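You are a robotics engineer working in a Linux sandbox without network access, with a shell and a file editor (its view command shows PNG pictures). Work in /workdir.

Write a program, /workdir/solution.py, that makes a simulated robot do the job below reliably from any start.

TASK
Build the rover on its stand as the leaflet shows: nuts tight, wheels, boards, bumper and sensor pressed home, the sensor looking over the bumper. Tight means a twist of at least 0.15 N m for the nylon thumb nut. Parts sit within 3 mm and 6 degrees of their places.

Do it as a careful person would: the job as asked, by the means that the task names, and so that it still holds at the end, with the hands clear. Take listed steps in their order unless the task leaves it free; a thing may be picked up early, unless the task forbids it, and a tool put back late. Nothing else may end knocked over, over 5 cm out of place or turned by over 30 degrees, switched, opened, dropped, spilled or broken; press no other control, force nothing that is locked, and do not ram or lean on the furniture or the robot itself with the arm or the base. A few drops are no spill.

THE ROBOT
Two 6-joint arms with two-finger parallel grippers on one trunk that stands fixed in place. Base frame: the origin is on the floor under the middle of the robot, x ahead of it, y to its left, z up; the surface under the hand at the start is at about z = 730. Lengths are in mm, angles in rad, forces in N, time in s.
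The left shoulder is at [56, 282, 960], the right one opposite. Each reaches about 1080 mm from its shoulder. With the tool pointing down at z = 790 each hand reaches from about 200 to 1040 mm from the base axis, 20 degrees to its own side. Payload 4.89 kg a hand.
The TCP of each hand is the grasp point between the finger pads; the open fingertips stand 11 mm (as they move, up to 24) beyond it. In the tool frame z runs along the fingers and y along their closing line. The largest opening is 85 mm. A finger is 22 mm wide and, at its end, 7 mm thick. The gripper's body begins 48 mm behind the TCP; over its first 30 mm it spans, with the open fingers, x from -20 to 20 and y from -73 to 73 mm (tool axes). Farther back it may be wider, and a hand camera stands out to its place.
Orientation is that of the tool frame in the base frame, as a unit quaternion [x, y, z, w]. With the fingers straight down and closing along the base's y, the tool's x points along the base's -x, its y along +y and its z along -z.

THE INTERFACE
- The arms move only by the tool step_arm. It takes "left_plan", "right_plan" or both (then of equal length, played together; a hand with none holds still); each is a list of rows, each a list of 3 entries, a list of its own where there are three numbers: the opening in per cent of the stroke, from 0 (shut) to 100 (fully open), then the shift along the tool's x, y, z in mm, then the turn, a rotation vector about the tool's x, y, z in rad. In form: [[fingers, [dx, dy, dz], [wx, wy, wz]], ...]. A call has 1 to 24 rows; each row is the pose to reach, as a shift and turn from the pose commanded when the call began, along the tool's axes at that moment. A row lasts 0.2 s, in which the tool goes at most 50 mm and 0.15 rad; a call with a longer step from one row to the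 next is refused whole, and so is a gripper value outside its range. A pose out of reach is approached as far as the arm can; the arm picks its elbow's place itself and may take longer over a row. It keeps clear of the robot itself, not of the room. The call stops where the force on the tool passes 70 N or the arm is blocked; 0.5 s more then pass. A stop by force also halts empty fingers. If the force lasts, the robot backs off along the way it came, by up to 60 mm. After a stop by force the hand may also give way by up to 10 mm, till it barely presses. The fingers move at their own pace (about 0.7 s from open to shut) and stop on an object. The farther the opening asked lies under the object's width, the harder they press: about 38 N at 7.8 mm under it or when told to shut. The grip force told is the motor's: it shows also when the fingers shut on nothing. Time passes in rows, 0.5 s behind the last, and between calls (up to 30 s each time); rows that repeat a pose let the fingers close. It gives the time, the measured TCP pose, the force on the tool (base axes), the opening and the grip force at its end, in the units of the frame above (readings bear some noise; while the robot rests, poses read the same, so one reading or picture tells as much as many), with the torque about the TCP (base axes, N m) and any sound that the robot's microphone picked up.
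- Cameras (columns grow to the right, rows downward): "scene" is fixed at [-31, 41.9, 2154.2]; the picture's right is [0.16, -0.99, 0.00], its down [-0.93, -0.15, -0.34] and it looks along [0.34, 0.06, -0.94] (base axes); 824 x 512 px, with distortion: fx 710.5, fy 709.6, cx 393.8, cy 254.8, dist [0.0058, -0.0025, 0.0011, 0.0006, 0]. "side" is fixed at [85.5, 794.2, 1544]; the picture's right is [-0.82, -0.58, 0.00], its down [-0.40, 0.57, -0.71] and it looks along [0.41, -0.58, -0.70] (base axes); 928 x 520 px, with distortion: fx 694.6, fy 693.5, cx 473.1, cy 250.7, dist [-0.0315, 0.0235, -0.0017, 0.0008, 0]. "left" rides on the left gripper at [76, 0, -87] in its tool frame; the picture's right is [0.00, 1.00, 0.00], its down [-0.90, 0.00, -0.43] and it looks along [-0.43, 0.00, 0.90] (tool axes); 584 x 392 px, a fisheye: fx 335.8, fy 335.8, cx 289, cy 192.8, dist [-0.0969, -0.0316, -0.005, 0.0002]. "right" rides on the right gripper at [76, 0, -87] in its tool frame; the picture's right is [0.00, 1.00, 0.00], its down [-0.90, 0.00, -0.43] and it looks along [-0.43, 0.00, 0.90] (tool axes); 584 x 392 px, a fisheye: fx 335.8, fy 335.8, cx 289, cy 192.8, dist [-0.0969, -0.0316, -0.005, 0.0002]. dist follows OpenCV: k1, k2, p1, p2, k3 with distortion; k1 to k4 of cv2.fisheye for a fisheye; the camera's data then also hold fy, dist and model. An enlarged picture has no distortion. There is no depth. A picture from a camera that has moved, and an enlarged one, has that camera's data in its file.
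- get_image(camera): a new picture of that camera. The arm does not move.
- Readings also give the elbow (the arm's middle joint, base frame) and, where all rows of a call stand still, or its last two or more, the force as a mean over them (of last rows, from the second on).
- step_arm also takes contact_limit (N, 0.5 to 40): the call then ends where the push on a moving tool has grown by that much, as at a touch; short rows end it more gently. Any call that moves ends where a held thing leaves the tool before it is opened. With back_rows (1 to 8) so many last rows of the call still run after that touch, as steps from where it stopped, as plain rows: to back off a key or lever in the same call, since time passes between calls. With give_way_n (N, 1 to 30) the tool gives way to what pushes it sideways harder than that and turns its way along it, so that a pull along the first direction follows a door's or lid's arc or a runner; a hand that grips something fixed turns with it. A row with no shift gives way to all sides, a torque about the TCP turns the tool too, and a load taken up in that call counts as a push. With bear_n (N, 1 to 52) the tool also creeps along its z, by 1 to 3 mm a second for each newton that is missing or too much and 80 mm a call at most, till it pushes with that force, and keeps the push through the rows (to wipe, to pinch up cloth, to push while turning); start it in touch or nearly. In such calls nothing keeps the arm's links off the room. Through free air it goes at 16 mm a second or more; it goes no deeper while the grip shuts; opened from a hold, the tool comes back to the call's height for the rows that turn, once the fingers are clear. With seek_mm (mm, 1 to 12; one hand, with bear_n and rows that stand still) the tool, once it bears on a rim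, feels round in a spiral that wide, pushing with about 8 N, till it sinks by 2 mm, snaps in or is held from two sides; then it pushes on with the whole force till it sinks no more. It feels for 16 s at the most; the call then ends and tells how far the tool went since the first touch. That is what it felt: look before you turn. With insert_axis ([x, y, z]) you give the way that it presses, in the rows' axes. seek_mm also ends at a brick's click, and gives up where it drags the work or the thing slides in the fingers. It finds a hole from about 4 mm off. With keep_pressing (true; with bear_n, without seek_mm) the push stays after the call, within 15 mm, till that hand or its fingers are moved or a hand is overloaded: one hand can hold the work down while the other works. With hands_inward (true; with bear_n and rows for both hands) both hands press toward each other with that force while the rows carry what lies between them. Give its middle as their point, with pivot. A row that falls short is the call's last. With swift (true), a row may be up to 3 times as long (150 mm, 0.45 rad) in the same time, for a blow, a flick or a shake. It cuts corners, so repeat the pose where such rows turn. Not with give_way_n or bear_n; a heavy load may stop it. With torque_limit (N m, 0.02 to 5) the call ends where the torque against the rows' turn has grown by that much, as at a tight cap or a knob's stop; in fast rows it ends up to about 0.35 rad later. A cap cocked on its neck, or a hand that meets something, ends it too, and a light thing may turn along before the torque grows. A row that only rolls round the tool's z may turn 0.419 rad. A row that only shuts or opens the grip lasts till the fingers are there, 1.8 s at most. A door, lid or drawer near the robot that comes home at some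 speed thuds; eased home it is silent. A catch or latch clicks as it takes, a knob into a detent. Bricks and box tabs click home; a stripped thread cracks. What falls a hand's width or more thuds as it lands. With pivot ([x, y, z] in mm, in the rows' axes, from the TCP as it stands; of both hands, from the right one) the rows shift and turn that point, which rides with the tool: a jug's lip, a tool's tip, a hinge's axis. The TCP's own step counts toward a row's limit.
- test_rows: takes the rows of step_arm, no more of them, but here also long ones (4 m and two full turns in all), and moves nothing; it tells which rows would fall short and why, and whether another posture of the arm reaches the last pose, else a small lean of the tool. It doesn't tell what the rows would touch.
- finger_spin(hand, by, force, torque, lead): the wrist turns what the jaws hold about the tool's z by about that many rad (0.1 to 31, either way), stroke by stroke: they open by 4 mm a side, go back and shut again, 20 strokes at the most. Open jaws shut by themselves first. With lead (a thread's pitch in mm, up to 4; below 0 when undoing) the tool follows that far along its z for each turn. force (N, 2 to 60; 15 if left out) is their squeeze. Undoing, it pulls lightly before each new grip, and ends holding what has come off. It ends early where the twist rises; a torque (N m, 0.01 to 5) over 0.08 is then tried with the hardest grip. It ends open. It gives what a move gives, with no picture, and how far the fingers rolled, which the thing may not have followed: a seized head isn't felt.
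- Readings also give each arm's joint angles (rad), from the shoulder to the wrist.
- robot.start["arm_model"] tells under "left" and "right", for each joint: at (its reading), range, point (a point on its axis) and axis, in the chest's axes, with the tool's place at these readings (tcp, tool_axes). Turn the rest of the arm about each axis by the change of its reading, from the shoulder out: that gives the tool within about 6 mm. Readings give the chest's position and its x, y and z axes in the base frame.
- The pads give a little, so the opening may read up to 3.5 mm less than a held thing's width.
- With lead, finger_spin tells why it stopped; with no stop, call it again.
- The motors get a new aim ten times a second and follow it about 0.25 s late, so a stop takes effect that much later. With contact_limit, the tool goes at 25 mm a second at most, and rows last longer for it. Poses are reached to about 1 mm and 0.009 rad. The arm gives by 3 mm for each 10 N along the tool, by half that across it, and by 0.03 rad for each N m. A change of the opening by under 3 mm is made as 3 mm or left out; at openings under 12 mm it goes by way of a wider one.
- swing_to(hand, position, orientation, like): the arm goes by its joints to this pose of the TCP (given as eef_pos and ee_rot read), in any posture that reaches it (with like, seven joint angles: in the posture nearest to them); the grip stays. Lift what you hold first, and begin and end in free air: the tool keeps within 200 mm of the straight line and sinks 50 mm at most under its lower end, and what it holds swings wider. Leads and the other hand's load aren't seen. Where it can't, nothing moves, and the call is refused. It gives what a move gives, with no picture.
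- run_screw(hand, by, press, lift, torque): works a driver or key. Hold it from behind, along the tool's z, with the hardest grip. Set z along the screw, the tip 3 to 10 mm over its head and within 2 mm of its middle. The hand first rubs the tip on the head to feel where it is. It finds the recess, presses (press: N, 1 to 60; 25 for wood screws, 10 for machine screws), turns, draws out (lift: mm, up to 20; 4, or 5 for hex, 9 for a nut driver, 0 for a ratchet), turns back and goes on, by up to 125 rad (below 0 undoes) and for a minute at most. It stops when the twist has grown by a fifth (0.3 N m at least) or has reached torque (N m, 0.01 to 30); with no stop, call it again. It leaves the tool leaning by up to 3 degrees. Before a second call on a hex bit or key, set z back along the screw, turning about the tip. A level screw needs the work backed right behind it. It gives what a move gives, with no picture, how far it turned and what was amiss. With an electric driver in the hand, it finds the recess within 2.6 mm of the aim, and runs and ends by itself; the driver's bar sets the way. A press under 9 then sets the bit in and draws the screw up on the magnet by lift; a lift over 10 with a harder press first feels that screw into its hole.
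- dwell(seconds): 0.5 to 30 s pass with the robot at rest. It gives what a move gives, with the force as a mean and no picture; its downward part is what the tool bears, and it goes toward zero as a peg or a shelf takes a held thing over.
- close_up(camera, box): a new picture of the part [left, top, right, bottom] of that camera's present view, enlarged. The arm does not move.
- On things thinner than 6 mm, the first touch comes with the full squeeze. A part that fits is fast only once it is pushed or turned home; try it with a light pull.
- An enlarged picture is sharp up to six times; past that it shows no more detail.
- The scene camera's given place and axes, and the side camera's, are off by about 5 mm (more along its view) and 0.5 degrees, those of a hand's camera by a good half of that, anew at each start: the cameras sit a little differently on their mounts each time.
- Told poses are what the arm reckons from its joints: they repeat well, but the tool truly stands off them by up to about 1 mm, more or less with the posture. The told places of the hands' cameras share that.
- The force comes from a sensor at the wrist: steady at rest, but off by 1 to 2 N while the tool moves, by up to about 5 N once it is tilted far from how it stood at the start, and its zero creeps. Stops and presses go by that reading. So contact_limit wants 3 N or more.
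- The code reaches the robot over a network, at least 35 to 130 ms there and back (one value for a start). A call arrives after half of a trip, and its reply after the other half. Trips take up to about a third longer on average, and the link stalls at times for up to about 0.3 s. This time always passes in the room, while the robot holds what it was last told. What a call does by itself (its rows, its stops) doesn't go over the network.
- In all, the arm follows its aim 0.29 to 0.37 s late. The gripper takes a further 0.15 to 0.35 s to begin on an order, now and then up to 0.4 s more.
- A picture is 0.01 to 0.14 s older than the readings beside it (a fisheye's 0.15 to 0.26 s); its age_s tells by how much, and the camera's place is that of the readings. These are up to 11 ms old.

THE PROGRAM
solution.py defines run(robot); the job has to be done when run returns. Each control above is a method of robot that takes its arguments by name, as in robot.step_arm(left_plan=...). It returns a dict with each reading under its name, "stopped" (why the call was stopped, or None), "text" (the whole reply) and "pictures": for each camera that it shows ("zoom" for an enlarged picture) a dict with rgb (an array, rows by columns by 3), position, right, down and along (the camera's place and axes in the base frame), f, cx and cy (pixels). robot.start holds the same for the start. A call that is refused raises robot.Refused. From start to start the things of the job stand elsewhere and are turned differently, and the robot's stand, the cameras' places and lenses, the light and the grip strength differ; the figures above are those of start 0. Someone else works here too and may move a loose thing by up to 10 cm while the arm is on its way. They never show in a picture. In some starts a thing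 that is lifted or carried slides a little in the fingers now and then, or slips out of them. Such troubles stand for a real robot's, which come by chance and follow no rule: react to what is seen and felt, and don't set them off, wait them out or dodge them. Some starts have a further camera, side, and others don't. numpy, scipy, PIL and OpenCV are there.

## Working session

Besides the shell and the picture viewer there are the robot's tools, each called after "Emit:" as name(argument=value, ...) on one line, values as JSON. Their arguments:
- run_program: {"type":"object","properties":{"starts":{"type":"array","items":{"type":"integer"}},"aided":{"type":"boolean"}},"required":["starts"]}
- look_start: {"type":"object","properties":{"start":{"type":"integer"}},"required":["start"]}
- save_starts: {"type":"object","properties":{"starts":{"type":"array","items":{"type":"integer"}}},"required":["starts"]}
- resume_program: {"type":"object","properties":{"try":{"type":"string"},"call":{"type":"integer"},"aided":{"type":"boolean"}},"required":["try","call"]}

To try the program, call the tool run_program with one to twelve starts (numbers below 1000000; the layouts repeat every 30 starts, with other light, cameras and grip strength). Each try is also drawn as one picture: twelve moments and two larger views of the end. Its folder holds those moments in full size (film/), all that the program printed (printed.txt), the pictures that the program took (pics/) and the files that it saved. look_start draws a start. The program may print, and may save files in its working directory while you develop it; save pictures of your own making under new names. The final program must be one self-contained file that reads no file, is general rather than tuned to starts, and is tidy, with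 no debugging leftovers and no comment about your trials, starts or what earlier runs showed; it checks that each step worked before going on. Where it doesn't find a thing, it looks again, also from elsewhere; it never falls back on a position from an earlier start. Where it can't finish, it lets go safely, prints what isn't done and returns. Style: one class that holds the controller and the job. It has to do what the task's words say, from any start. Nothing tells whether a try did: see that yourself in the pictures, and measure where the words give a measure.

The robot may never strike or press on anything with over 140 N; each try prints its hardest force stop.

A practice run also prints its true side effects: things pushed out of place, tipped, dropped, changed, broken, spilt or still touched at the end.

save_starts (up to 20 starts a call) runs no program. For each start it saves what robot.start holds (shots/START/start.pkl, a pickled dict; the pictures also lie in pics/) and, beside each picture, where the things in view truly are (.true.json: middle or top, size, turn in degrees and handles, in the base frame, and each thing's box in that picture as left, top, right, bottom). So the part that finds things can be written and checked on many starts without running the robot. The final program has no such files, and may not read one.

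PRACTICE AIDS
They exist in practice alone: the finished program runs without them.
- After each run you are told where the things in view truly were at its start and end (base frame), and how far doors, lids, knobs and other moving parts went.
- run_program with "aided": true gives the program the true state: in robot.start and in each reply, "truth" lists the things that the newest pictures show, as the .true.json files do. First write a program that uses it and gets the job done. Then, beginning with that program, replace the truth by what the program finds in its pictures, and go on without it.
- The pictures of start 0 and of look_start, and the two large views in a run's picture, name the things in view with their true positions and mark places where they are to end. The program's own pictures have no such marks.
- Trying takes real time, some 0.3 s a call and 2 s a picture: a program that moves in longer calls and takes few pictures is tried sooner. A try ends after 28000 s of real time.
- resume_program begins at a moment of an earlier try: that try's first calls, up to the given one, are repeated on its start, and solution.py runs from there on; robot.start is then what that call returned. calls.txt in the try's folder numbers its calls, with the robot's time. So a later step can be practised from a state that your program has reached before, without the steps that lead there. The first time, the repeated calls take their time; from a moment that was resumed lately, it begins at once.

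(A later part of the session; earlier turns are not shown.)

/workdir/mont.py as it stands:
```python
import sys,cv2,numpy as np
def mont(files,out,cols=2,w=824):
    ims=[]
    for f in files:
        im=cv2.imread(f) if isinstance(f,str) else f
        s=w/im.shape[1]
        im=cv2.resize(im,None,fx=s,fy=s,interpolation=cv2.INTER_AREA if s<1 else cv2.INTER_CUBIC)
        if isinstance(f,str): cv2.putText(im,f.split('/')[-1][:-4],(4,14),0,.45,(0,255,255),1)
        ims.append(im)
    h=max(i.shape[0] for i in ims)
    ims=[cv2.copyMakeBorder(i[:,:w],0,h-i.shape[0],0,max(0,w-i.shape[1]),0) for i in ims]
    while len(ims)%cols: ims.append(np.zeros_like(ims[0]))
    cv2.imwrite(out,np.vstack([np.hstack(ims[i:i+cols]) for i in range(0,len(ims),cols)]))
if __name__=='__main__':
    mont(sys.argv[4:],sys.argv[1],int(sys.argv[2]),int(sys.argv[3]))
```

Emit:
run_program(starts=[44,45,46,47,48,49,50,51,52,53,54,55])

```text
start 44: the program ran to its end; ended at 1977 s after 949 calls; force stops 0; side effects: none; picture: runs/031_start44/film.png
truly, at the start (base frame, mm): battery pack middle [381.0, -233.0, 751.0], turned -165.0 degrees; gear motor middle [332.0, 135.0, 754.0], turned -111.0 degrees; gear motor middle [684.0, 216.0, 753.0], turned 60.0 degrees; gear motor middle [459.0, 268.0, 757.0], turned 35.0 degrees; gear motor middle [361.0, 227.0, 757.0], turned 177.0 degrees; top deck middle [558.0, 90.0, 749.0], turned -92.0 degrees; head servo middle [383.0, 50.0, 758.0], turned -29.0 degrees; rover wheel middle [412.0, -353.0, 751.0], turned 56.0 degrees; rover wheel middle [424.0, -432.0, 751.0], turned -90.0 degrees; rover wheel middle [529.0, -321.0, 751.0], turned -86.0 degrees; rover wheel middle [662.0, -422.0, 751.0], turned 90.0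 degrees; nylon thumb nut middle [570.0, 279.0, 748.0], turned -28.0 degrees; nylon thumb nut middle [511.0, -20.0, 748.0], turned -152.0 degrees; drive controller middle [588.0, -425.0, 748.0], turned -117.0 degrees; motor driver board middle [590.0, -233.0, 752.0], turned -47.0 degrees; remote receiver middle [597.0, -355.0, 750.0], turned 20.0 degrees
truly, at the end (base frame, mm): battery pack middle [541.0, -112.0, 784.0], turned -91.0 degrees; gear motor middle [586.0, -61.0, 785.0], turned 179.0 degrees; gear motor middle [497.0, -164.0, 785.0], turned -1.0 degrees; gear motor middle [500.0, -59.0, 785.0], turned -2.0 degrees; gear motor middle [583.0, -166.0, 785.0], turned 178.0 degrees; top deck middle [542.0, -112.0, 805.0], turned -91.0 degrees; head servo middle [502.0, -111.0, 817.0], turned -91.0 degrees; rover wheel middle [479.0, -41.0, 785.0], turned 178.0 degrees; rover wheel middle [607.0, -45.0, 785.0], turned 179.0 degrees; rover wheel middle [604.0, -183.0, 785.0], turned -2.0 degrees; rover wheel middle [476.0, -180.0, 785.0], turned -1.0 degrees; nylon thumb nut middle [614.0, -114.0, 807.0], turned 74.0 degrees; nylon thumb nut middle [470.0, -111.0, 807.0], turned 95.0 degrees; drive controller middle [546.0, -112.0, 806.0], turned -91.0 degrees; motor driver board middle [587.0, -83.0, 811.0], turned -92.0 degrees; remote receiver middle [588.0, -144.0, 809.0], turned -91.0 degrees
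Trouble: the motor driver slipped out of the fingers
Trouble: the fingers didn't close on the nut
Trouble: the nut has been moved
The rover is built.

start 45: the program ran to its end; ended at 1843 s after 872 calls; force stops 0; side effects: none; picture: runs/031_start45/film.png
truly, at the start (base frame, mm): battery pack middle [414.0, -201.0, 751.0], turned 48.0 degrees; gear motor middle [307.0, 150.0, 741.0], turned 87.0 degrees; gear motor middle [369.0, 298.0, 757.0], turned -64.0 degrees; gear motor middle [399.0, 207.0, 757.0], turned 135.0 degrees; gear motor middle [535.0, 370.0, 746.0], turned 75.0 degrees; top deck middle [505.0, 234.0, 749.0], turned -3.0 degrees; head servo middle [364.0, 61.0, 758.0], turned -17.0 degrees; rover wheel middle [424.0, -290.0, 751.0], turned -90.0 degrees; rover wheel middle [424.0, -382.0, 751.0], turned -90.0 degrees; rover wheel middle [548.0, -280.0, 751.0], turned 173.0 degrees; rover wheel middle [521.0, -364.0, 751.0], turned -179.0 degrees; nylon thumb nut middle [682.0, 205.0, 737.0], turned -162.0 degrees; nylon thumb nut middle [334.0, -14.0, 741.0], turned 119.0 degrees; drive controller middle [668.0, -363.0, 743.0], turned 120.0 degrees; motor driver board middle [535.0, -213.0, 752.0], turned 95.0 degrees; remote receiver middle [601.0, -378.0, 750.0], turned -70.0 degrees
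truly, at the end (base frame, mm): battery pack middle [543.0, -65.0, 784.0], turned -90.0 degrees; gear motor middle [500.0, -12.0, 785.0], turned 0.0 degrees; gear motor middle [586.0, -13.0, 785.0], turned 180.0 degrees; gear motor middle [500.0, -118.0, 785.0], turned 0.0 degrees; gear motor middle [586.0, -118.0, 785.0], turned 180.0 degrees; top deck middle [544.0, -66.0, 805.0], turned -90.0 degrees; head servo middle [504.0, -65.0, 817.0], turned -90.0 degrees; rover wheel middle [479.0, 4.0, 785.0], turned 180.0 degrees; rover wheel middle [607.0, 4.0, 785.0], turned -180.0 degrees; rover wheel middle [607.0, -135.0, 785.0], turned 180.0 degrees; rover wheel middle [479.0, -134.0, 785.0], turned -180.0 degrees; nylon thumb nut middle [471.0, -65.0, 807.0], turned -18.0 degrees; nylon thumb nut middle [615.0, -65.0, 807.0], turned 39.0 degrees; drive controller middle [548.0, -66.0, 806.0], turned -90.0 degrees; motor driver board middle [589.0, -36.0, 811.0], turned -90.0 degrees; remote receiver middle [591.0, -97.0, 809.0], turned -91.0 degrees
The rover is built.

start 46: the program ran to its end; ended at 1844 s after 890 calls; force stops 0; side effects: none; picture: runs/031_start46/film.png
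truly, at the start (base frame, mm): battery pack middle [638.0, -149.0, 751.0], turned -32.0 degrees; gear motor middle [578.0, 199.0, 757.0], turned 89.0 degrees; gear motor middle [581.0, 301.0, 757.0], turned 72.0 degrees; gear motor middle [816.0, 418.0, 746.0], turned 51.0 degrees; gear motor middle [705.0, 406.0, 753.0], turned 104.0 degrees; top deck middle [741.0, 213.0, 749.0], turned -143.0 degrees; head servo middle [841.0, 78.0, 758.0], turned 125.0 degrees; rover wheel middle [718.0, -138.0, 751.0], turned -10.0 degrees; rover wheel middle [636.0, -352.0, 751.0], turned -66.0 degrees; rover wheel middle [815.0, -141.0, 751.0], turned 101.0 degrees; rover wheel middle [777.0, -222.0, 751.0], turned -3.0 degrees; nylon thumb nut middle [902.0, 269.0, 737.0], turned 143.0 degrees; nylon thumb nut middle [532.0, 121.0, 737.0], turned -92.0 degrees; drive controller middle [806.0, -335.0, 748.0], turned -90.0 degrees; motor driver board middle [840.0, -247.0, 752.0], turned 2.0 degrees; remote receiver middle [888.0, -322.0, 739.0], turned 180.0 degrees
truly, at the end (base frame, mm): battery pack middle [739.0, -11.0, 784.0], turned -93.0 degrees; gear motor middle [699.0, 43.0, 785.0], turned -3.0 degrees; gear motor middle [779.0, -67.0, 785.0], turned 177.0 degrees; gear motor middle [785.0, 38.0, 785.0], turned 177.0 degrees; gear motor middle [693.0, -62.0, 785.0], turned -3.0 degrees; top deck middle [739.0, -11.0, 805.0], turned -93.0 degrees; head servo middle [698.0, -9.0, 817.0], turned -93.0 degrees; rover wheel middle [679.0, 61.0, 785.0], turned -3.0 degrees; rover wheel middle [807.0, 54.0, 785.0], turned 177.0 degrees; rover wheel middle [799.0, -85.0, 785.0], turned 177.0 degrees; rover wheel middle [671.0, -77.0, 785.0], turned 177.0 degrees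; nylon thumb nut middle [811.0, -16.0, 807.0], turned 64.0 degrees; nylon thumb nut middle [667.0, -7.0, 807.0], turned -137.0 degrees; drive controller middle [743.0, -11.0, 806.0], turned -93.0 degrees; motor driver board middle [785.0, 16.0, 811.0], turned -93.0 degrees; remote receiver middle [784.0, -45.0, 809.0], turned -93.0 degrees
The rover is built.

start 47: the program ran to its end; ended at 1867 s after 903 calls; force stops 0; side effects: none; picture: runs/031_start47/film.png
truly, at the start (base frame, mm): battery pack middle [437.0, -90.0, 751.0], turned 98.0 degrees; gear motor middle [731.0, 336.0, 754.0], turned 152.0 degrees; gear motor middle [670.0, 406.0, 757.0], turned 92.0 degrees; gear motor middle [435.0, 464.0, 746.0], turned 179.0 degrees; gear motor middle [427.0, 281.0, 757.0], turned -94.0 degrees; top deck middle [581.0, 308.0, 749.0], turned -174.0 degrees; head servo middle [463.0, 185.0, 758.0], turned -112.0 degrees; rover wheel middle [474.0, -190.0, 751.0], turned -90.0 degrees; rover wheel middle [679.0, -107.0, 751.0], turned 166.0 degrees; rover wheel middle [566.0, -190.0, 751.0], turned -90.0 degrees; rover wheel middle [585.0, -266.0, 751.0], turned 1.0 degrees; nylon thumb nut middle [402.0, 378.0, 748.0], turned -57.0 degrees; nylon thumb nut middle [562.0, 147.0, 748.0], turned 111.0 degrees; drive controller middle [451.0, -277.0, 748.0], turned -103.0 degrees; motor driver board middle [748.0, -302.0, 741.0], turned -44.0 degrees; remote receiver middle [710.0, -241.0, 750.0], turned -133.0 degrees
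truly, at the end (base frame, mm): battery pack middle [592.0, 36.0, 784.0], turned 89.0 degrees; gear motor middle [634.0, -18.0, 785.0], turned 179.0 degrees; gear motor middle [636.0, 87.0, 785.0], turned 179.0 degrees; gear motor middle [550.0, 89.0, 785.0], turned -1.0 degrees; gear motor middle [548.0, -16.0, 785.0], turned -1.0 degrees; top deck middle [592.0, 35.0, 805.0], turned -91.0 degrees; head servo middle [552.0, 36.0, 817.0], turned -91.0 degrees; rover wheel middle [657.0, 104.0, 785.0], turned 179.0 degrees; rover wheel middle [529.0, 106.0, 785.0], turned 179.0 degrees; rover wheel middle [527.0, -32.0, 785.0], turned -1.0 degrees; rover wheel middle [655.0, -35.0, 785.0], turned -1.0 degrees; nylon thumb nut middle [664.0, 34.0, 807.0], turned -49.0 degrees; nylon thumb nut middle [520.0, 37.0, 807.0], turned -37.0 degrees; drive controller middle [596.0, 35.0, 806.0], turned -91.0 degrees; motor driver board middle [637.0, 64.0, 811.0], turned -91.0 degrees; remote receiver middle [638.0, 3.0, 809.0], turned -91.0 degrees
Trouble: the deck isn't where it was
Trouble: the deck has been moved
The rover is built.

start 48: the program ran to its end; ended at 2070 s after 971 calls; force stops 0; side effects: none; picture: runs/031_start48/film.png
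truly, at the start (base frame, mm): battery pack middle [469.0, -23.0, 751.0], turned 17.0 degrees; gear motor middle [452.0, 303.0, 757.0], turned -175.0 degrees; gear motor middle [499.0, 401.0, 757.0], turned 133.0 degrees; gear motor middle [720.0, 364.0, 757.0], turned 71.0 degrees; gear motor middle [565.0, 459.0, 753.0], turned 90.0 degrees; top deck middle [658.0, 240.0, 749.0], turned -92.0 degrees; head servo middle [575.0, 134.0, 758.0], turned -3.0 degrees; rover wheel middle [510.0, -115.0, 751.0], turned 101.0 degrees; rover wheel middle [479.0, -299.0, 751.0], turned -76.0 degrees; rover wheel middle [713.0, -165.0, 751.0], turned -136.0 degrees; rover wheel middle [586.0, -270.0, 751.0], turned 56.0 degrees; nylon thumb nut middle [491.0, 246.0, 748.0], turned 5.0 degrees; nylon thumb nut middle [679.0, 147.0, 748.0], turned -42.0 degrees; drive controller middle [767.0, -290.0, 748.0], turned 73.0 degrees; motor driver board middle [686.0, -293.0, 752.0], turned -59.0 degrees; remote receiver middle [634.0, -114.0, 750.0], turned 177.0 degrees
truly, at the end (base frame, mm): battery pack middle [640.0, 30.0, 784.0], turned 87.0 degrees; gear motor middle [595.0, -20.0, 785.0], turned -2.0 degrees; gear motor middle [681.0, -24.0, 785.0], turned 177.0 degrees; gear motor middle [685.0, 81.0, 785.0], turned 178.0 degrees; gear motor middle [600.0, 85.0, 785.0], turned -3.0 degrees; top deck middle [641.0, 30.0, 805.0], turned -93.0 degrees; head servo middle [601.0, 32.0, 817.0], turned -93.0 degrees; rover wheel middle [580.0, 103.0, 785.0], turned 177.0 degrees; rover wheel middle [707.0, 97.0, 785.0], turned 178.0 degrees; rover wheel middle [573.0, -36.0, 785.0], turned -2.0 degrees; rover wheel middle [701.0, -41.0, 785.0], turned 177.0 degrees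; nylon thumb nut middle [712.0, 27.0, 807.0], turned -139.0 degrees; nylon thumb nut middle [569.0, 34.0, 807.0], turned 49.0 degrees; drive controller middle [645.0, 30.0, 806.0], turned -93.0 degrees; motor driver board middle [689.0, 60.0, 817.0], turned 87.0 degrees; remote receiver middle [687.0, -3.0, 809.0], turned -92.0 degrees
Trouble: the motor driver isn't home
Trouble: the motor driver is fast on the rover
Not done: motor driver

start 49: the program ran to its end; ended at 1828 s after 877 calls; force stops 0; side effects: none; picture: runs/031_start49/film.png
truly, at the start (base frame, mm): battery pack middle [475.0, -37.0, 751.0], turned 91.0 degrees; gear motor middle [783.0, 439.0, 753.0], turned -66.0 degrees; gear motor middle [537.0, 473.0, 757.0], turned -15.0 degrees; gear motor middle [449.0, 388.0, 757.0], turned 28.0 degrees; gear motor middle [540.0, 357.0, 757.0], turned 80.0 degrees; top deck middle [658.0, 290.0, 749.0], turned -92.0 degrees; head servo middle [648.0, 185.0, 758.0], turned 120.0 degrees; rover wheel middle [489.0, -123.0, 751.0], turned 149.0 degrees; rover wheel middle [507.0, -228.0, 751.0], turned -104.0 degrees; rover wheel middle [779.0, -223.0, 748.0], turned 62.0 degrees; rover wheel middle [654.0, -138.0, 751.0], turned -79.0 degrees; nylon thumb nut middle [454.0, 476.0, 748.0], turned -177.0 degrees; nylon thumb nut middle [492.0, 171.0, 748.0], turned -156.0 degrees; drive controller middle [675.0, -238.0, 748.0], turned -42.0 degrees; motor driver board middle [742.0, -126.0, 752.0], turned -177.0 degrees; remote receiver middle [699.0, -37.0, 750.0], turned -18.0 degrees
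truly, at the end (base frame, mm): battery pack middle [642.0, 85.0, 784.0], turned 90.0 degrees; gear motor middle [599.0, 138.0, 785.0], turned 0.0 degrees; gear motor middle [685.0, 137.0, 785.0], turned 180.0 degrees; gear motor middle [685.0, 32.0, 785.0], turned 179.0 degrees; gear motor middle [598.0, 33.0, 785.0], turned 0.0 degrees; top deck middle [642.0, 86.0, 805.0], turned -90.0 degrees; head servo middle [602.0, 86.0, 817.0], turned -91.0 degrees; rover wheel middle [705.0, 15.0, 785.0], turned 0.0 degrees; rover wheel middle [706.0, 154.0, 785.0], turned -179.0 degrees; rover wheel middle [577.0, 16.0, 785.0], turned 0.0 degrees; rover wheel middle [579.0, 155.0, 785.0], turned -1.0 degrees; nylon thumb nut middle [714.0, 85.0, 807.0], turned -41.0 degrees; nylon thumb nut middle [570.0, 86.0, 807.0], turned 163.0 degrees; drive controller middle [646.0, 86.0, 806.0], turned -90.0 degrees; motor driver board middle [687.0, 115.0, 811.0], turned -90.0 degrees; remote receiver middle [689.0, 54.0, 809.0], turned -90.0 degrees
The rover is built.

start 50: the program ran to its end; ended at 1887 s after 905 calls; force stops 0; side effects: none; picture: runs/031_start50/film.png
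truly, at the start (base frame, mm): battery pack middle [639.0, -153.0, 751.0], turned 113.0 degrees; gear motor middle [589.0, 218.0, 757.0], turned -89.0 degrees; gear motor middle [531.0, 313.0, 754.0], turned -120.0 degrees; gear motor middle [892.0, 307.0, 752.0], turned 119.0 degrees; gear motor middle [629.0, 358.0, 757.0], turned 41.0 degrees; top deck middle [758.0, 190.0, 749.0], turned -92.0 degrees; head servo middle [764.0, 87.0, 758.0], turned 96.0 degrees; rover wheel middle [596.0, -260.0, 751.0], turned -179.0 degrees; rover wheel middle [624.0, -332.0, 751.0], turned -90.0 degrees; rover wheel middle [903.0, -337.0, 740.0], turned 22.0 degrees; rover wheel middle [815.0, -259.0, 751.0], turned 177.0 degrees; nylon thumb nut middle [767.0, 408.0, 741.0], turned 9.0 degrees; nylon thumb nut middle [576.0, 113.0, 748.0], turned 132.0 degrees; drive controller middle [806.0, -335.0, 748.0], turned -90.0 degrees; motor driver board middle [779.0, -125.0, 752.0], turned 179.0 degrees; remote receiver middle [710.0, -294.0, 750.0], turned 73.0 degrees
truly, at the end (base frame, mm): battery pack middle [743.0, -14.0, 784.0], turned 90.0 degrees; gear motor middle [786.0, -66.0, 785.0], turned 180.0 degrees; gear motor middle [699.0, -66.0, 785.0], turned 0.0 degrees; gear motor middle [786.0, 39.0, 785.0], turned 180.0 degrees; gear motor middle [700.0, 39.0, 785.0], turned -1.0 degrees; top deck middle [743.0, -14.0, 805.0], turned -90.0 degrees; head servo middle [703.0, -14.0, 817.0], turned -90.0 degrees; rover wheel middle [679.0, 56.0, 785.0], turned -1.0 degrees; rover wheel middle [807.0, -83.0, 785.0], turned 180.0 degrees; rover wheel middle [807.0, 55.0, 785.0], turned 0.0 degrees; rover wheel middle [678.0, -83.0, 785.0], turned 180.0 degrees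; nylon thumb nut middle [815.0, -14.0, 807.0], turned 8.0 degrees; nylon thumb nut middle [671.0, -13.0, 807.0], turned 86.0 degrees; drive controller middle [747.0, -14.0, 806.0], turned -90.0 degrees; motor driver board middle [788.0, 16.0, 811.0], turned -90.0 degrees; remote receiver middle [790.0, -45.0, 809.0], turned -90.0 degrees
The rover is built.

start 51: the program ran to its end; ended at 1872 s after 868 calls; force stops 0; side effects: none; picture: runs/031_start51/film.png
truly, at the start (base frame, mm): battery pack middle [579.0, -255.0, 751.0], turned -86.0 degrees; gear motor middle [507.0, 232.0, 757.0], turned 146.0 degrees; gear motor middle [615.0, 256.0, 757.0], turned -101.0 degrees; gear motor middle [790.0, 97.0, 757.0], turned -96.0 degrees; gear motor middle [834.0, 191.0, 746.0], turned -86.0 degrees; top deck middle [607.0, 108.0, 749.0], turned 89.0 degrees; head servo middle [511.0, -238.0, 758.0], turned 160.0 degrees; rover wheel middle [574.0, -340.0, 751.0], turned -90.0 degrees; rover wheel middle [574.0, -432.0, 751.0], turned -90.0 degrees; rover wheel middle [666.0, -340.0, 751.0], turned -90.0 degrees; rover wheel middle [696.0, -441.0, 751.0], turned -84.0 degrees; nylon thumb nut middle [759.0, 281.0, 748.0], turned -125.0 degrees; nylon thumb nut middle [715.0, 2.0, 748.0], turned 99.0 degrees; drive controller middle [734.0, -354.0, 748.0], turned 117.0 degrees; motor driver board middle [817.0, -389.0, 752.0], turned 20.0 degrees; remote receiver middle [668.0, -274.0, 750.0], turned 119.0 degrees
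truly, at the end (base frame, mm): battery pack middle [693.0, -114.0, 784.0], turned -90.0 degrees; gear motor middle [649.0, -62.0, 785.0], turned 0.0 degrees; gear motor middle [736.0, -61.0, 785.0], turned -180.0 degrees; gear motor middle [736.0, -167.0, 785.0], turned -180.0 degrees; gear motor middle [650.0, -167.0, 785.0], turned 0.0 degrees; top deck middle [693.0, -115.0, 805.0], turned -90.0 degrees; head servo middle [654.0, -115.0, 817.0], turned -90.0 degrees; rover wheel middle [628.0, -45.0, 785.0], turned 0.0 degrees; rover wheel middle [757.0, -45.0, 785.0], turned 0.0 degrees; rover wheel middle [757.0, -183.0, 785.0], turned -180.0 degrees; rover wheel middle [629.0, -184.0, 785.0], turned -180.0 degrees; nylon thumb nut middle [621.0, -114.0, 807.0], turned -175.0 degrees; nylon thumb nut middle [765.0, -114.0, 807.0], turned 178.0 degrees; drive controller middle [697.0, -115.0, 806.0], turned -90.0 degrees; motor driver board middle [738.0, -85.0, 811.0], turned -90.0 degrees; remote receiver middle [740.0, -146.0, 809.0], turned -90.0 degrees
The rover is built.

start 52: the program ran to its end; ended at 1945 s after 919 calls; force stops 0; side effects: none; picture: runs/031_start52/film.png
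truly, at the start (base frame, mm): battery pack middle [481.0, -107.0, 751.0], turned -16.0 degrees; gear motor middle [627.0, 418.0, 752.0], turned 53.0 degrees; gear motor middle [447.0, 332.0, 757.0], turned -103.0 degrees; gear motor middle [751.0, 343.0, 757.0], turned -8.0 degrees; gear motor middle [541.0, 323.0, 757.0], turned 23.0 degrees; top deck middle [658.0, 190.0, 749.0], turned -92.0 degrees; head servo middle [459.0, 101.0, 758.0], turned 165.0 degrees; rover wheel middle [513.0, -200.0, 751.0], turned 60.0 degrees; rover wheel middle [477.0, -329.0, 751.0], turned -74.0 degrees; rover wheel middle [615.0, -240.0, 751.0], turned -90.0 degrees; rover wheel middle [779.0, -298.0, 748.0], turned 151.0 degrees; nylon thumb nut middle [565.0, 397.0, 737.0], turned 104.0 degrees; nylon thumb nut middle [680.0, 83.0, 748.0], turned -117.0 degrees; drive controller middle [691.0, -278.0, 748.0], turned 116.0 degrees; motor driver board middle [618.0, -327.0, 752.0], turned -72.0 degrees; remote receiver middle [551.0, -334.0, 750.0], turned 104.0 degrees
truly, at the end (base frame, mm): battery pack middle [641.0, -15.0, 784.0], turned -93.0 degrees; gear motor middle [601.0, 39.0, 785.0], turned -3.0 degrees; gear motor middle [596.0, -66.0, 785.0], turned -2.0 degrees; gear motor middle [686.0, 36.0, 785.0], turned 178.0 degrees; gear motor middle [682.0, -69.0, 785.0], turned 177.0 degrees; top deck middle [641.0, -15.0, 805.0], turned -93.0 degrees; head servo middle [601.0, -13.0, 817.0], turned -93.0 degrees; rover wheel middle [574.0, -81.0, 785.0], turned 178.0 degrees; rover wheel middle [708.0, 51.0, 785.0], turned 178.0 degrees; rover wheel middle [580.0, 57.0, 785.0], turned 178.0 degrees; rover wheel middle [702.0, -87.0, 785.0], turned -3.0 degrees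; nylon thumb nut middle [713.0, -18.0, 807.0], turned 71.0 degrees; nylon thumb nut middle [569.0, -12.0, 807.0], turned 26.0 degrees; drive controller middle [645.0, -15.0, 806.0], turned -93.0 degrees; motor driver board middle [688.0, 13.0, 811.0], turned -93.0 degrees; remote receiver middle [686.0, -48.0, 809.0], turned -93.0 degrees
Trouble: the battery slipped out of the fingers
Trouble: the motor slipped out of the fingers
Trouble: the sensor slipped out of the fingers
The rover is built.

start 53: the program ran to its end; ended at 1930 s after 898 calls; force stops 0; side effects: none; picture: runs/031_start53/film.png
truly, at the start (base frame, mm): battery pack middle [478.0, -105.0, 751.0], turned -86.0 degrees; gear motor middle [613.0, 407.0, 757.0], turned 59.0 degrees; gear motor middle [554.0, 419.0, 757.0], turned 79.0 degrees; gear motor middle [421.0, 301.0, 757.0], turned 107.0 degrees; gear motor middle [738.0, 380.0, 752.0], turned 118.0 degrees; top deck middle [608.0, 240.0, 749.0], turned -92.0 degrees; head servo middle [418.0, 154.0, 758.0], turned 141.0 degrees; rover wheel middle [472.0, -218.0, 751.0], turned 41.0 degrees; rover wheel middle [726.0, -266.0, 749.0], turned -108.0 degrees; rover wheel middle [565.0, -190.0, 751.0], turned -90.0 degrees; rover wheel middle [565.0, -282.0, 751.0], turned -90.0 degrees; nylon thumb nut middle [396.0, 365.0, 748.0], turned 89.0 degrees; nylon thumb nut middle [371.0, 105.0, 741.0], turned 84.0 degrees; drive controller middle [426.0, -291.0, 748.0], turned 10.0 degrees; motor driver board middle [489.0, -296.0, 752.0], turned -172.0 degrees; remote receiver middle [640.0, -126.0, 750.0], turned 118.0 degrees
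truly, at the end (base frame, mm): battery pack middle [589.0, 37.0, 784.0], turned -93.0 degrees; gear motor middle [550.0, 92.0, 785.0], turned -3.0 degrees; gear motor middle [629.0, -18.0, 785.0], turned 177.0 degrees; gear motor middle [543.0, -13.0, 785.0], turned -3.0 degrees; gear motor middle [635.0, 87.0, 785.0], turned 177.0 degrees; top deck middle [589.0, 37.0, 805.0], turned -93.0 degrees; head servo middle [549.0, 40.0, 817.0], turned -93.0 degrees; rover wheel middle [530.0, 110.0, 785.0], turned 176.0 degrees; rover wheel middle [521.0, -29.0, 785.0], turned 177.0 degrees; rover wheel middle [657.0, 102.0, 785.0], turned 177.0 degrees; rover wheel middle [649.0, -36.0, 785.0], turned -3.0 degrees; nylon thumb nut middle [661.0, 33.0, 807.0], turned 85.0 degrees; nylon thumb nut middle [517.0, 41.0, 807.0], turned -55.0 degrees; drive controller middle [593.0, 37.0, 806.0], turned -93.0 degrees; motor driver board middle [636.0, 64.0, 811.0], turned -94.0 degrees; remote receiver middle [634.0, 3.0, 809.0], turned -93.0 degrees
Trouble: the battery isn't where it was
Trouble: the battery has been moved
The rover is built.

start 54: the program ran to its end; ended at 1824 s after 877 calls; force stops 0; side effects: none; picture: runs/031_start54/film.png
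truly, at the start (base frame, mm): battery pack middle [508.0, -124.0, 751.0], turned -73.0 degrees; gear motor middle [693.0, 366.0, 757.0], turned 137.0 degrees; gear motor middle [446.0, 229.0, 757.0], turned 145.0 degrees; gear motor middle [445.0, 337.0, 757.0], turned -25.0 degrees; gear motor middle [807.0, 244.0, 746.0], turned -131.0 degrees; top deck middle [658.0, 190.0, 749.0], turned -92.0 degrees; head servo middle [730.0, 108.0, 758.0], turned -162.0 degrees; rover wheel middle [485.0, -231.0, 751.0], turned 27.0 degrees; rover wheel middle [493.0, -347.0, 751.0], turned -44.0 degrees; rover wheel middle [721.0, -213.0, 751.0], turned 103.0 degrees; rover wheel middle [615.0, -332.0, 751.0], turned -90.0 degrees; nylon thumb nut middle [580.0, 297.0, 748.0], turned -53.0 degrees; nylon thumb nut middle [448.0, 78.0, 748.0], turned 29.0 degrees; drive controller middle [782.0, -340.0, 742.0], turned -49.0 degrees; motor driver board middle [716.0, -289.0, 752.0], turned 0.0 degrees; remote receiver middle [734.0, -145.0, 750.0], turned -71.0 degrees
truly, at the end (base frame, mm): battery pack middle [641.0, -15.0, 784.0], turned -91.0 degrees; gear motor middle [599.0, 39.0, 785.0], turned -1.0 degrees; gear motor middle [683.0, -69.0, 785.0], turned 179.0 degrees; gear motor middle [685.0, 37.0, 785.0], turned 179.0 degrees; gear motor middle [597.0, -67.0, 785.0], turned -1.0 degrees; top deck middle [641.0, -15.0, 805.0], turned -91.0 degrees; head servo middle [601.0, -15.0, 817.0], turned -91.0 degrees; rover wheel middle [578.0, 56.0, 785.0], turned 179.0 degrees; rover wheel middle [706.0, 53.0, 785.0], turned 179.0 degrees; rover wheel middle [575.0, -83.0, 785.0], turned 179.0 degrees; rover wheel middle [704.0, -86.0, 785.0], turned 179.0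 degrees; nylon thumb nut middle [569.0, -14.0, 807.0], turned -178.0 degrees; nylon thumb nut middle [713.0, -17.0, 807.0], turned -94.0 degrees; drive controller middle [645.0, -15.0, 806.0], turned -91.0 degrees; motor driver board middle [686.0, 14.0, 811.0], turned -92.0 degrees; remote receiver middle [688.0, -47.0, 809.0], turned -91.0 degrees
The rover is built.

start 55: the program ran to its end; ended at 954 s after 507 calls; force stops 0; side effects: none; picture: runs/031_start55/film.png
truly, at the start (base frame, mm): battery pack middle [545.0, -34.0, 751.0], turned -53.0 degrees; gear motor middle [597.0, 480.0, 757.0], turned 52.0 degrees; gear motor middle [793.0, 419.0, 752.0], turned 139.0 degrees; gear motor middle [455.0, 325.0, 757.0], turned 156.0 degrees; gear motor middle [677.0, 501.0, 753.0], turned -34.0 degrees; top deck middle [659.0, 290.0, 749.0], turned -92.0 degrees; head servo middle [475.0, 174.0, 758.0], turned -55.0 degrees; rover wheel middle [524.0, -140.0, 751.0], turned -90.0 degrees; rover wheel middle [500.0, -221.0, 751.0], turned 159.0 degrees; rover wheel middle [609.0, -154.0, 751.0], turned 96.0 degrees; rover wheel middle [632.0, -243.0, 751.0], turned -59.0 degrees; nylon thumb nut middle [600.0, 402.0, 748.0], turned -85.0 degrees; nylon thumb nut middle [577.0, 193.0, 748.0], turned -102.0 degrees; drive controller middle [730.0, -248.0, 748.0], turned 139.0 degrees; motor driver board middle [792.0, -164.0, 741.0], turned 148.0 degrees; remote receiver middle [688.0, -61.0, 750.0], turned 120.0 degrees
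truly, at the end (base frame, mm): battery pack middle [545.0, -34.0, 751.0], turned -53.0 degrees; gear motor middle [597.0, 480.0, 757.0], turned 52.0 degrees; gear motor middle [793.0, 419.0, 752.0], turned 139.0 degrees; gear motor middle [455.0, 325.0, 757.0], turned 156.0 degrees; gear motor middle [677.0, 501.0, 753.0], turned -34.0 degrees; top deck middle [659.0, 290.0, 749.0], turned -92.0 degrees; head servo middle [475.0, 174.0, 758.0], turned -55.0 degrees; rover wheel middle [524.0, -140.0, 751.0], turned -90.0 degrees; rover wheel middle [500.0, -221.0, 751.0], turned 159.0 degrees; rover wheel middle [609.0, -154.0, 751.0], turned 96.0 degrees; rover wheel middle [632.0, -243.0, 751.0], turned -59.0 degrees; nylon thumb nut middle [600.0, 402.0, 748.0], turned -85.0 degrees; nylon thumb nut middle [577.0, 193.0, 748.0], turned -102.0 degrees; drive controller middle [730.0, -248.0, 748.0], turned 139.0 degrees; motor driver board middle [792.0, -164.0, 741.0], turned 148.0 degrees; remote receiver middle [688.0, -61.0, 750.0], turned 120.0 degrees
Trouble: the chassis doesn't show where the mat has it
Trouble: the chassis doesn't show where the mat has it
Trouble: the chassis doesn't show where the mat has it
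Trouble: the chassis doesn't show where the mat has it
Trouble: the chassis doesn't show where the mat has it
Trouble: the chassis doesn't show where the mat has it
Trouble: the chassis doesn't show where the mat has it
Trouble: the chassis doesn't show where the mat has it
Trouble: the chassis doesn't show where the mat has it
Trouble: the chassis doesn't show where the mat has it
Trouble: the chassis doesn't show where the mat has it
Trouble: the chassis doesn't show where the mat has it
Trouble: the chassis doesn't show where the mat has it
Trouble: the chassis doesn't show where the mat has it
Trouble: the chassis doesn't show where the mat has it
Trouble: the chassis doesn't show where the mat has it
Trouble: the chassis doesn't show where the mat has it
Trouble: the chassis doesn't show where the mat has it
Trouble: the chassis doesn't show where the mat has it
Trouble: the chassis doesn't show where the mat has it
Trouble: the chassis doesn't show where the mat has it
Trouble: the chassis doesn't show where the mat has it
Trouble: the chassis doesn't show where the mat has it
Trouble: the chassis doesn't show where the mat has it
Trouble: the chassis doesn't show where the mat has it
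Stopped: too much has gone wrong
Not done: everything
```

```bash
cd /workdir; head -20 runs/031_start55/trace.txt | cut -c1-250; ls runs/031_start55/views | head -14; cat sv.py; grep -n "motor driver" runs/031_start48/trace.txt | cut -c1-260
```

```text
[6 10] mat [607. 111.] [842. 317.] 89.89
[24 37] TROUBLE the chassis doesn't show where the mat has it 
[44 74] TROUBLE the chassis doesn't show where the mat has it 
[64 112] TROUBLE the chassis doesn't show where the mat has it 
[84 150] TROUBLE the chassis doesn't show where the mat has it 
[104 188] TROUBLE the chassis doesn't show where the mat has it 
[124 227] TROUBLE the chassis doesn't show where the mat has it 
[144 264] TROUBLE the chassis doesn't show where the mat has it 
[164 301] TROUBLE the chassis doesn't show where the mat has it 
[184 339] TROUBLE the chassis doesn't show where the mat has it 
[204 377] TROUBLE the chassis doesn't show where the mat has it 
[224 415] TROUBLE the chassis doesn't show where the mat has it 
[244 452] TROUBLE the chassis doesn't show where the mat has it 
[264 490] TROUBLE the chassis doesn't show where the mat has it 
[284 527] TROUBLE the chassis doesn't show where the mat has it 
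[304 564] TROUBLE the chassis doesn't show where the mat has it 
[324 601] TROUBLE the chassis doesn't show where the mat has it 
[344 639] TROUBLE the chassis doesn't show where the mat has it 
[364 676] TROUBLE the chassis doesn't show where the mat has it 
[384 714] TROUBLE the chassis doesn't show where the mat has it 
0006.pkl
0009.pkl
0012.pkl
0015.pkl
0018.pkl
0021.pkl
0024.pkl
0029.pkl
0032.pkl
0035.pkl
0038.pkl
0041.pkl
0044.pkl
0049.pkl
"""sv.py run call[,call..] [cols] [size]: overlay of the things known at the NEXT view (or same with 's') on stored views"""
import sys,glob,os
exec(open('/workdir/lib.py').read())
from mont import mont
def overlay(v,items,g=1.4,s=1.0,col=(0,255,255)):
    im=cv2.resize((255*(v.rgb[:,:,::-1]/255.)**(1/g)).astype(np.uint8),None,fx=s,fy=s,interpolation=cv2.INTER_CUBIC)
    for b,p in items:
        i=seen_edges(b,p,v,[(bb,pp) for bb,pp in items if bb is not b or pp is not p])
        for q in project(v,place(p,b.points[i])): cv2.circle(im,tuple(int(x) for x in ((q+.5)*s-.5)*16),int(16*max(1,s*.7)),col,-1,cv2.LINE_AA,4)
    return im
def rundir(r): return sorted(glob.glob(f'/workdir/runs/{r}*'))[0]
if __name__=='__main__':
    d=rundir(sys.argv[1]); files=sorted(glob.glob(d+'/views/*.pkl')); ns=[int(os.path.basename(f)[:4]) for f in files]
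    ims=[]; size=int(sys.argv[4]) if len(sys.argv)>4 else 584
    want=[]
    for a in sys.argv[2].split(','):
        mode=a.lstrip('0123456789-'); a=a[:len(a)-len(mode)]
        lo,hi=(map(int,a.split('-')) if '-' in a else (int(a),int(a)))
        want+=[(n,mode) for n in ns if lo<=n<=hi]
    for n,mode in want:
        k=ns.index(n); v=load_view(files[k]); w=v
        if 'n' in mode and k+1<len(files): w=load_view(files[k+1])
        if 'c' in mode: w=Record(things=Unpick(open([f for f in sorted(glob.glob(d+'/ck/*')) if int(f[-8:-4])>=n][0],'rb')).load()['things'],load=None)
        items=[] if 'r' in mode else [(t.part.body,t.pose) for t in w.things]+([(w.load.part.body,v.tool@w.grip)] if w.load and v.load else [])
        im=overlay(v,items,s=max(1,size/584)); cv2.putText(im,f'{n} {v.why} {v.side}',(4,16),0,.6,(0,0,255),2); ims.append(im)
    mont(ims,'/workdir/v/a.png',min(len(ims),int(sys.argv[3]) if len(sys.argv)>3 else 3),size)
314:[775 1696] PLAN motor driver right cost 0.51 w 30.00 room 4.00 at [ 685. -294.  753.] z [-0.22 -0.13 -0.97] tip [1.32 0.   4.13] spot 4.00 [686.  55. 800.] [ 0.26 -0.02 -0.97]
315:[778 1700] hover motor driver 0.61 0.77 [ 0.48  0.28 -0.   -0.    0.   -0.05]
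353:[822 1801] check motor driver [0.48 0.71 0.74] [-2.27  3.14  1.79  4.83 -1.29 -0.1 ]
359:[836 1823] check motor driver [0.54 0.61 0.74] [-2.21  3.64  0.46  5.3  -4.25 -0.28]
364:[848 1844] TROUBLE the motor driver isn't home 
367:[862 1867] reconsider motor driver [0.41 0.21 0.18 0.42 0.29 0.44 0.39 0.29 0.49] [ 56. -45. -50.  58.  -5.  68.  44.  -7.  89.] [  0.38  -0.58   1.73  10.41  -7.84 179.19] tilt 13.07
368:[862 1867] PLAN motor driver left cost 0.99 w 30.00 room 2.00 at [688.  59. 817.] z [ 0.03 -0.02 -1.  ] tip [3.85 0.   4.09] shift 4.00 [516. 236. 742.] [ 0.14  0.22 -0.97]
369:[865 1874] hover motor driver 0.60 0.93 [ 0.32  0.82  0.95  4.1  -1.23  0.15]
372:[871 1884] TROUBLE the motor driver is fast on the rover 
434:[970 2062] last motor driver 0.27 [ 0.2  -0.25  0.16  0.01  0.03  0.11]
```

```bash
cd /workdir; python3 sv.py 031_start55 6r,9,12,15 2 584; cp v/a.png v/b.png; sed -n 300,375p runs/031_start48/trace.txt | cut -c1-230; grep -h "] mat " runs/0[23]*/trace.txt | cut -c1-80
```

```text
[747 1645] pressed 18 snap 1.80 [-2.4 -3.5 18.3]
[750 1651] CHECKPOINT move cpu 238 wall 2242
[753 1657] PLAN receiver right cost 0.60 w 24.00 room 4.00 at [ 634. -115.  751.] z [-0.01 -0.26 -0.97] tip [1.32 0.   4.13] spot 4.00 [684.  -7. 800.] [ 0.26 -0.02 -0.97]
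[756 1663] hover receiver 0.75 0.94 [ 0.62  0.76  0.   -0.   -0.    0.56]
[758 1668] gripped 24.10 24.00 37.70 [1.2, 1.7, 1.8]
[763 1676] load 0.88 0 2 [-1.12 -0.04 -0.06 -0.05  0.03  0.51]
[763 1676] rover 0.97 [-0.68 -0.1  -0.29 -0.    0.01  0.18]
[763 1676] off [ -1.53  -0.21 -28.4   -0.15  -0.3    0.59]
[766 1679] load 0.91 0 2 [-0.08 -0.02  0.01 -0.04  0.02  0.27]
[766 1679] rover 0.96 [ 0.51 -0.03 -0.09 -0.    0.    0.17]
[766 1679] off [ -0.     0.42 -14.01  -0.19   0.14   0.55]
[768 1684] in 1.61 [ 0.3   0.22 -1.61 -0.02  0.14  0.11] [0.2 0.3 0.5]
[769 1686] pressed 18 snap 1.60 [-2.8 -1.8 17.9]
[772 1691] CHECKPOINT move cpu 242 wall 2282
[775 1696] PLAN motor driver right cost 0.51 w 30.00 room 4.00 at [ 685. -294.  753.] z [-0.22 -0.13 -0.97] tip [1.32 0.   4.13] spot 4.00 [686.  55. 800.] [ 0.26 -0.02 -0.97]
[778 1700] hover motor driver 0.61 0.77 [ 0.48  0.28 -0.   -0.    0.   -0.05]
[780 1705] gripped 30.00 30.00 38.00 [1.0, 1.5, 1.1]
[786 1716] load 0.62 0 28 [ 0.16  0.38  0.02  0.04 -0.03 -0.13]
[786 1716] rover 0.98 [-0.08 -0.05  0.36  0.   -0.    0.02]
[786 1716] off [  0.49   0.62 -27.83  -0.12   0.07  -0.24]
[789 1720] load 0.64 19 28 [ 0.08  0.47 -0.15  0.25 15.56  0.16]
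[789 1720] rover 0.97 [ 0.1   0.11  0.17  0.   -0.   -0.05]
[789 1720] off [  7.59  -0.1  -12.37   0.6   15.61  -0.15]
[792 1724] load 0.72 0 2 [-0.09 -0.11 -0.04  0.02 -0.    0.04]
[792 1724] rover 0.84 [-0.24  0.04 -0.04  0.   -0.01  0.02]
[792 1724] off [ -0.39   0.45 -10.24  -0.16  -0.24   0.14]
[794 1727] in 8.14 [ 0.01  0.25 -8.14  0.08  0.21  0.02] [0.  0.5 1.1]
[795 1730] sought 7 8.04 [ 0.01  0.15 -8.04  0.2   0.32  0.02] [-2.3 -1.5  8.2]
[796 1732] sought 7 7.94 [-0.09  0.15 -7.94  0.2   0.32  0.02] [-2.1 -1.   8.3]
[797 1749] sought 12 7.54 [ 0.41 -0.15 -7.54  0.21  0.66  0.82] [ 0.7 -4.  10.1]
[798 1750] STOP None [6.67 0.98]
[800 1751] load 0.72 0 2 [ 0.19  0.11 -0.    0.03  0.   -0.01]
[800 1751] rover 0.74 [-2.96  0.43  1.63  0.01 -0.01  0.88]
[800 1751] off [ -1.67   0.66 -12.5    0.15  -0.37   0.09]
[803 1755] load 0.72 0 2 [ 0.09 -0.05 -0.01  0.03  0.    0.02]
[803 1755] rover 0.82 [ 0.96  0.27  2.4  -0.25 -2.26  0.09]
[803 1755] off [-1.02  0.19 -9.85 -0.24 -2.5   0.2 ]
[806 1759] load 0.75 0 2 [-0.29 -0.07 -0.05  0.04  0.01  0.  ]
[806 1759] rover 0.73 [ 3.49 -0.84 -0.39  0.    0.01  0.02]
[806 1759] off [  5.16  -1.5  -11.1   -0.1    0.16  -0.02]
[809 1762] load 0.72 0 2 [ 0.07  0.24 -0.    0.04  0.01  0.01]
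[809 1762] rover 0.75 [-0.28  0.59 -1.14  0.   -0.   -0.24]
[809 1762] off [  0.24   0.45 -10.64  -0.14   0.16  -0.25]
[811 1767] in 6.74 [ 0.34  0.65 -6.74  0.07 -0.41  0.1 ] [-1.   0.2  0.6]
[812 1769] sought 7 6.53 [ 0.04  0.15 -6.54  0.19 -0.19  0.1 ] [-2.8 -1.1  7.5]
[813 1772] sought 7 6.43 [ 0.04  0.05 -6.44  0.19 -0.19  0.1 ] [-2.2 -0.7  5.7]
[814 1788] STOP stopped in row 8 (right hand): it sank and bears again, or is held from two sides; the commanded pose is now t [4.54 2.45]
[814 1788] sought 12 2.84 [ 2.64 -0.35 -2.74 -1.24  1.57 -0.84] [-0.9  0.1  1.1]
[815 1791] pressed 18  0.30 [-4.7 -2.  17. ]
[816 1793] pressed 23  0.40 [-4.  -0.2 22.3]
[817 1796] pressed 28  0.80 [-5.2 -0.8 27.5]
[820 1800] STOP None [6.5  0.53]
[822 1801] rover 0.87 [ 0.79 -0.45 -0.46 -0.    0.    0.77]
[822 1801] check motor driver [0.48 0.71 0.74] [-2.27  3.14  1.79  4.83 -1.29 -0.1 ]
[829 1813] poke [-0.08 -0.31 -4.56 -0.25  0.05 -0.05]
[830 1815] pressed 28  0.52 [-7.1 -1.1 28.2]
[831 1817] pressed 36  0.63 [-8.2 -1.6 35.6]
[833 1820] STOP None [7.81 0.47]
[836 1823] rover 0.72 [ 0.08  0.42  0.02  0.11 -0.   -0.52]
[836 1823] check motor driver [0.54 0.61 0.74] [-2.21  3.64  0.46  5.3  -4.25 -0.28]
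[843 1834] poke [ 0.16 -0.48 -4.49 -0.26  0.17 -0.23]
[844 1837] pressed 28  0.31 [-7.9 -2.3 27.1]
[845 1839] pressed 36  0.52 [-8.4 -2.3 36.1]
[847 1842] STOP None [8.34 0.36]
[848 1844] TROUBLE the motor driver isn't home 
[848 1844] CHECKPOINT move cpu 252 wall 2460
[851 1847] CHECKPOINT move cpu 252 wall 2462
[862 1867] reconsider motor driver [0.41 0.21 0.18 0.42 0.29 0.44 0.39 0.29 0.49] [ 56. -45. -50.  58.  -5.  68.  44.  -7.  89.] [  0.38  -0.58   1.73  10.41  -7.84 179.19] tilt 13.07
[862 1867] PLAN motor driver left cost 0.99 w 30.00 room 2.00 at [688.  59. 817.] z [ 0.03 -0.02 -1.  ] tip [3.85 0.   4.09] shift 4.00 [516. 236. 742.] [ 0.14  0.22 -0.97]
[865 1874] hover motor driver 0.60 0.93 [ 0.32  0.82  0.95  4.1  -1.23  0.15]
[867 1879] gripped 30.00 30.00 38.50 [-0.6, -0.2, 0.4]
[869 1881] weight [2.5 0.5 4.1]
[871 1884] TROUBLE the motor driver is fast on the rover 
[871 1884] CHECKPOINT move cpu 256 wall 2491
[874 1888] CHECKPOINT move cpu 256 wall 2494
[883 1901] reconsider servo [0.68 0.29 0.57 0.68 0.57 0.68 0.57] [138. -19.  96. 138.  96. 138.  96.] [-0.24 -0.39 -0.19  0.26 -0.01 -0.07] tilt 0.00
[6 9] mat [602. -20.] [315. 788.] 0.29
[6 10] mat [609.  84.] [802. 318.] 89.99
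[6 10] mat [560. -16.] [319. 797.] 0.16
[6 9] mat [609. -13.] [323. 809.] 0.35
[6 11] mat [707.  82.] [319. 796.] 0.01
[6 10] mat [504.  89.] [800. 324.] 89.25
[6 10] mat [554.  86.] [318. 794.] 0.18
[6 8] mat [606. -54.] [319. 813.] 0.32
[6 8] mat [605. -65.] [320. 796.] 0.16
[6 9] mat [602.  -1.] [322. 829.] 0.20
[6 10] mat [654.  33.] [803. 319.] 89.72
[6 9] mat [659.  36.] [318. 794.] 0.06
[6 11] mat [604.  38.] [318. 798.] 0.08
[6 10] mat [555.  89.] [324. 801.] 0.08
[6 9] mat [553. -16.] [318. 801.] 0.11
[6 10] mat [507.  36.] [800. 329.] 89.38
[6 8] mat [553. -62.] [316. 793.] 0.01
[6 9] mat [513. -12.] [338. 820.] 0.21
[6 8] mat [ 655. -113.] [316. 812.] 0.12
[6 9] mat [ 607. -115.] [319. 799.] 0.24
[6 8] mat [ 509. -116.] [325. 796.] 0.03
[6 9] mat [502. -71.] [808. 323.] 89.85
[6 9] mat [704. -14.] [318. 800.] 0.08
[6 10] mat [561.  36.] [795. 322.] 89.94
[6 10] mat [603.  36.] [807. 320.] 89.93
[6 10] mat [605.  79.] [789. 319.] 89.79
[6 9] mat [708. -21.] [793. 318.] 89.81
[6 9] mat [ 659. -114.] [330. 807.] 0.61
[6 9] mat [606.  -9.] [318. 806.] 0.01
[6 10] mat [552.  35.] [788. 314.] 89.98
[6 9] mat [604. -13.] [321. 799.] 0.12
[6 10] mat [607. 111.] [842. 317.] 89.89
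```

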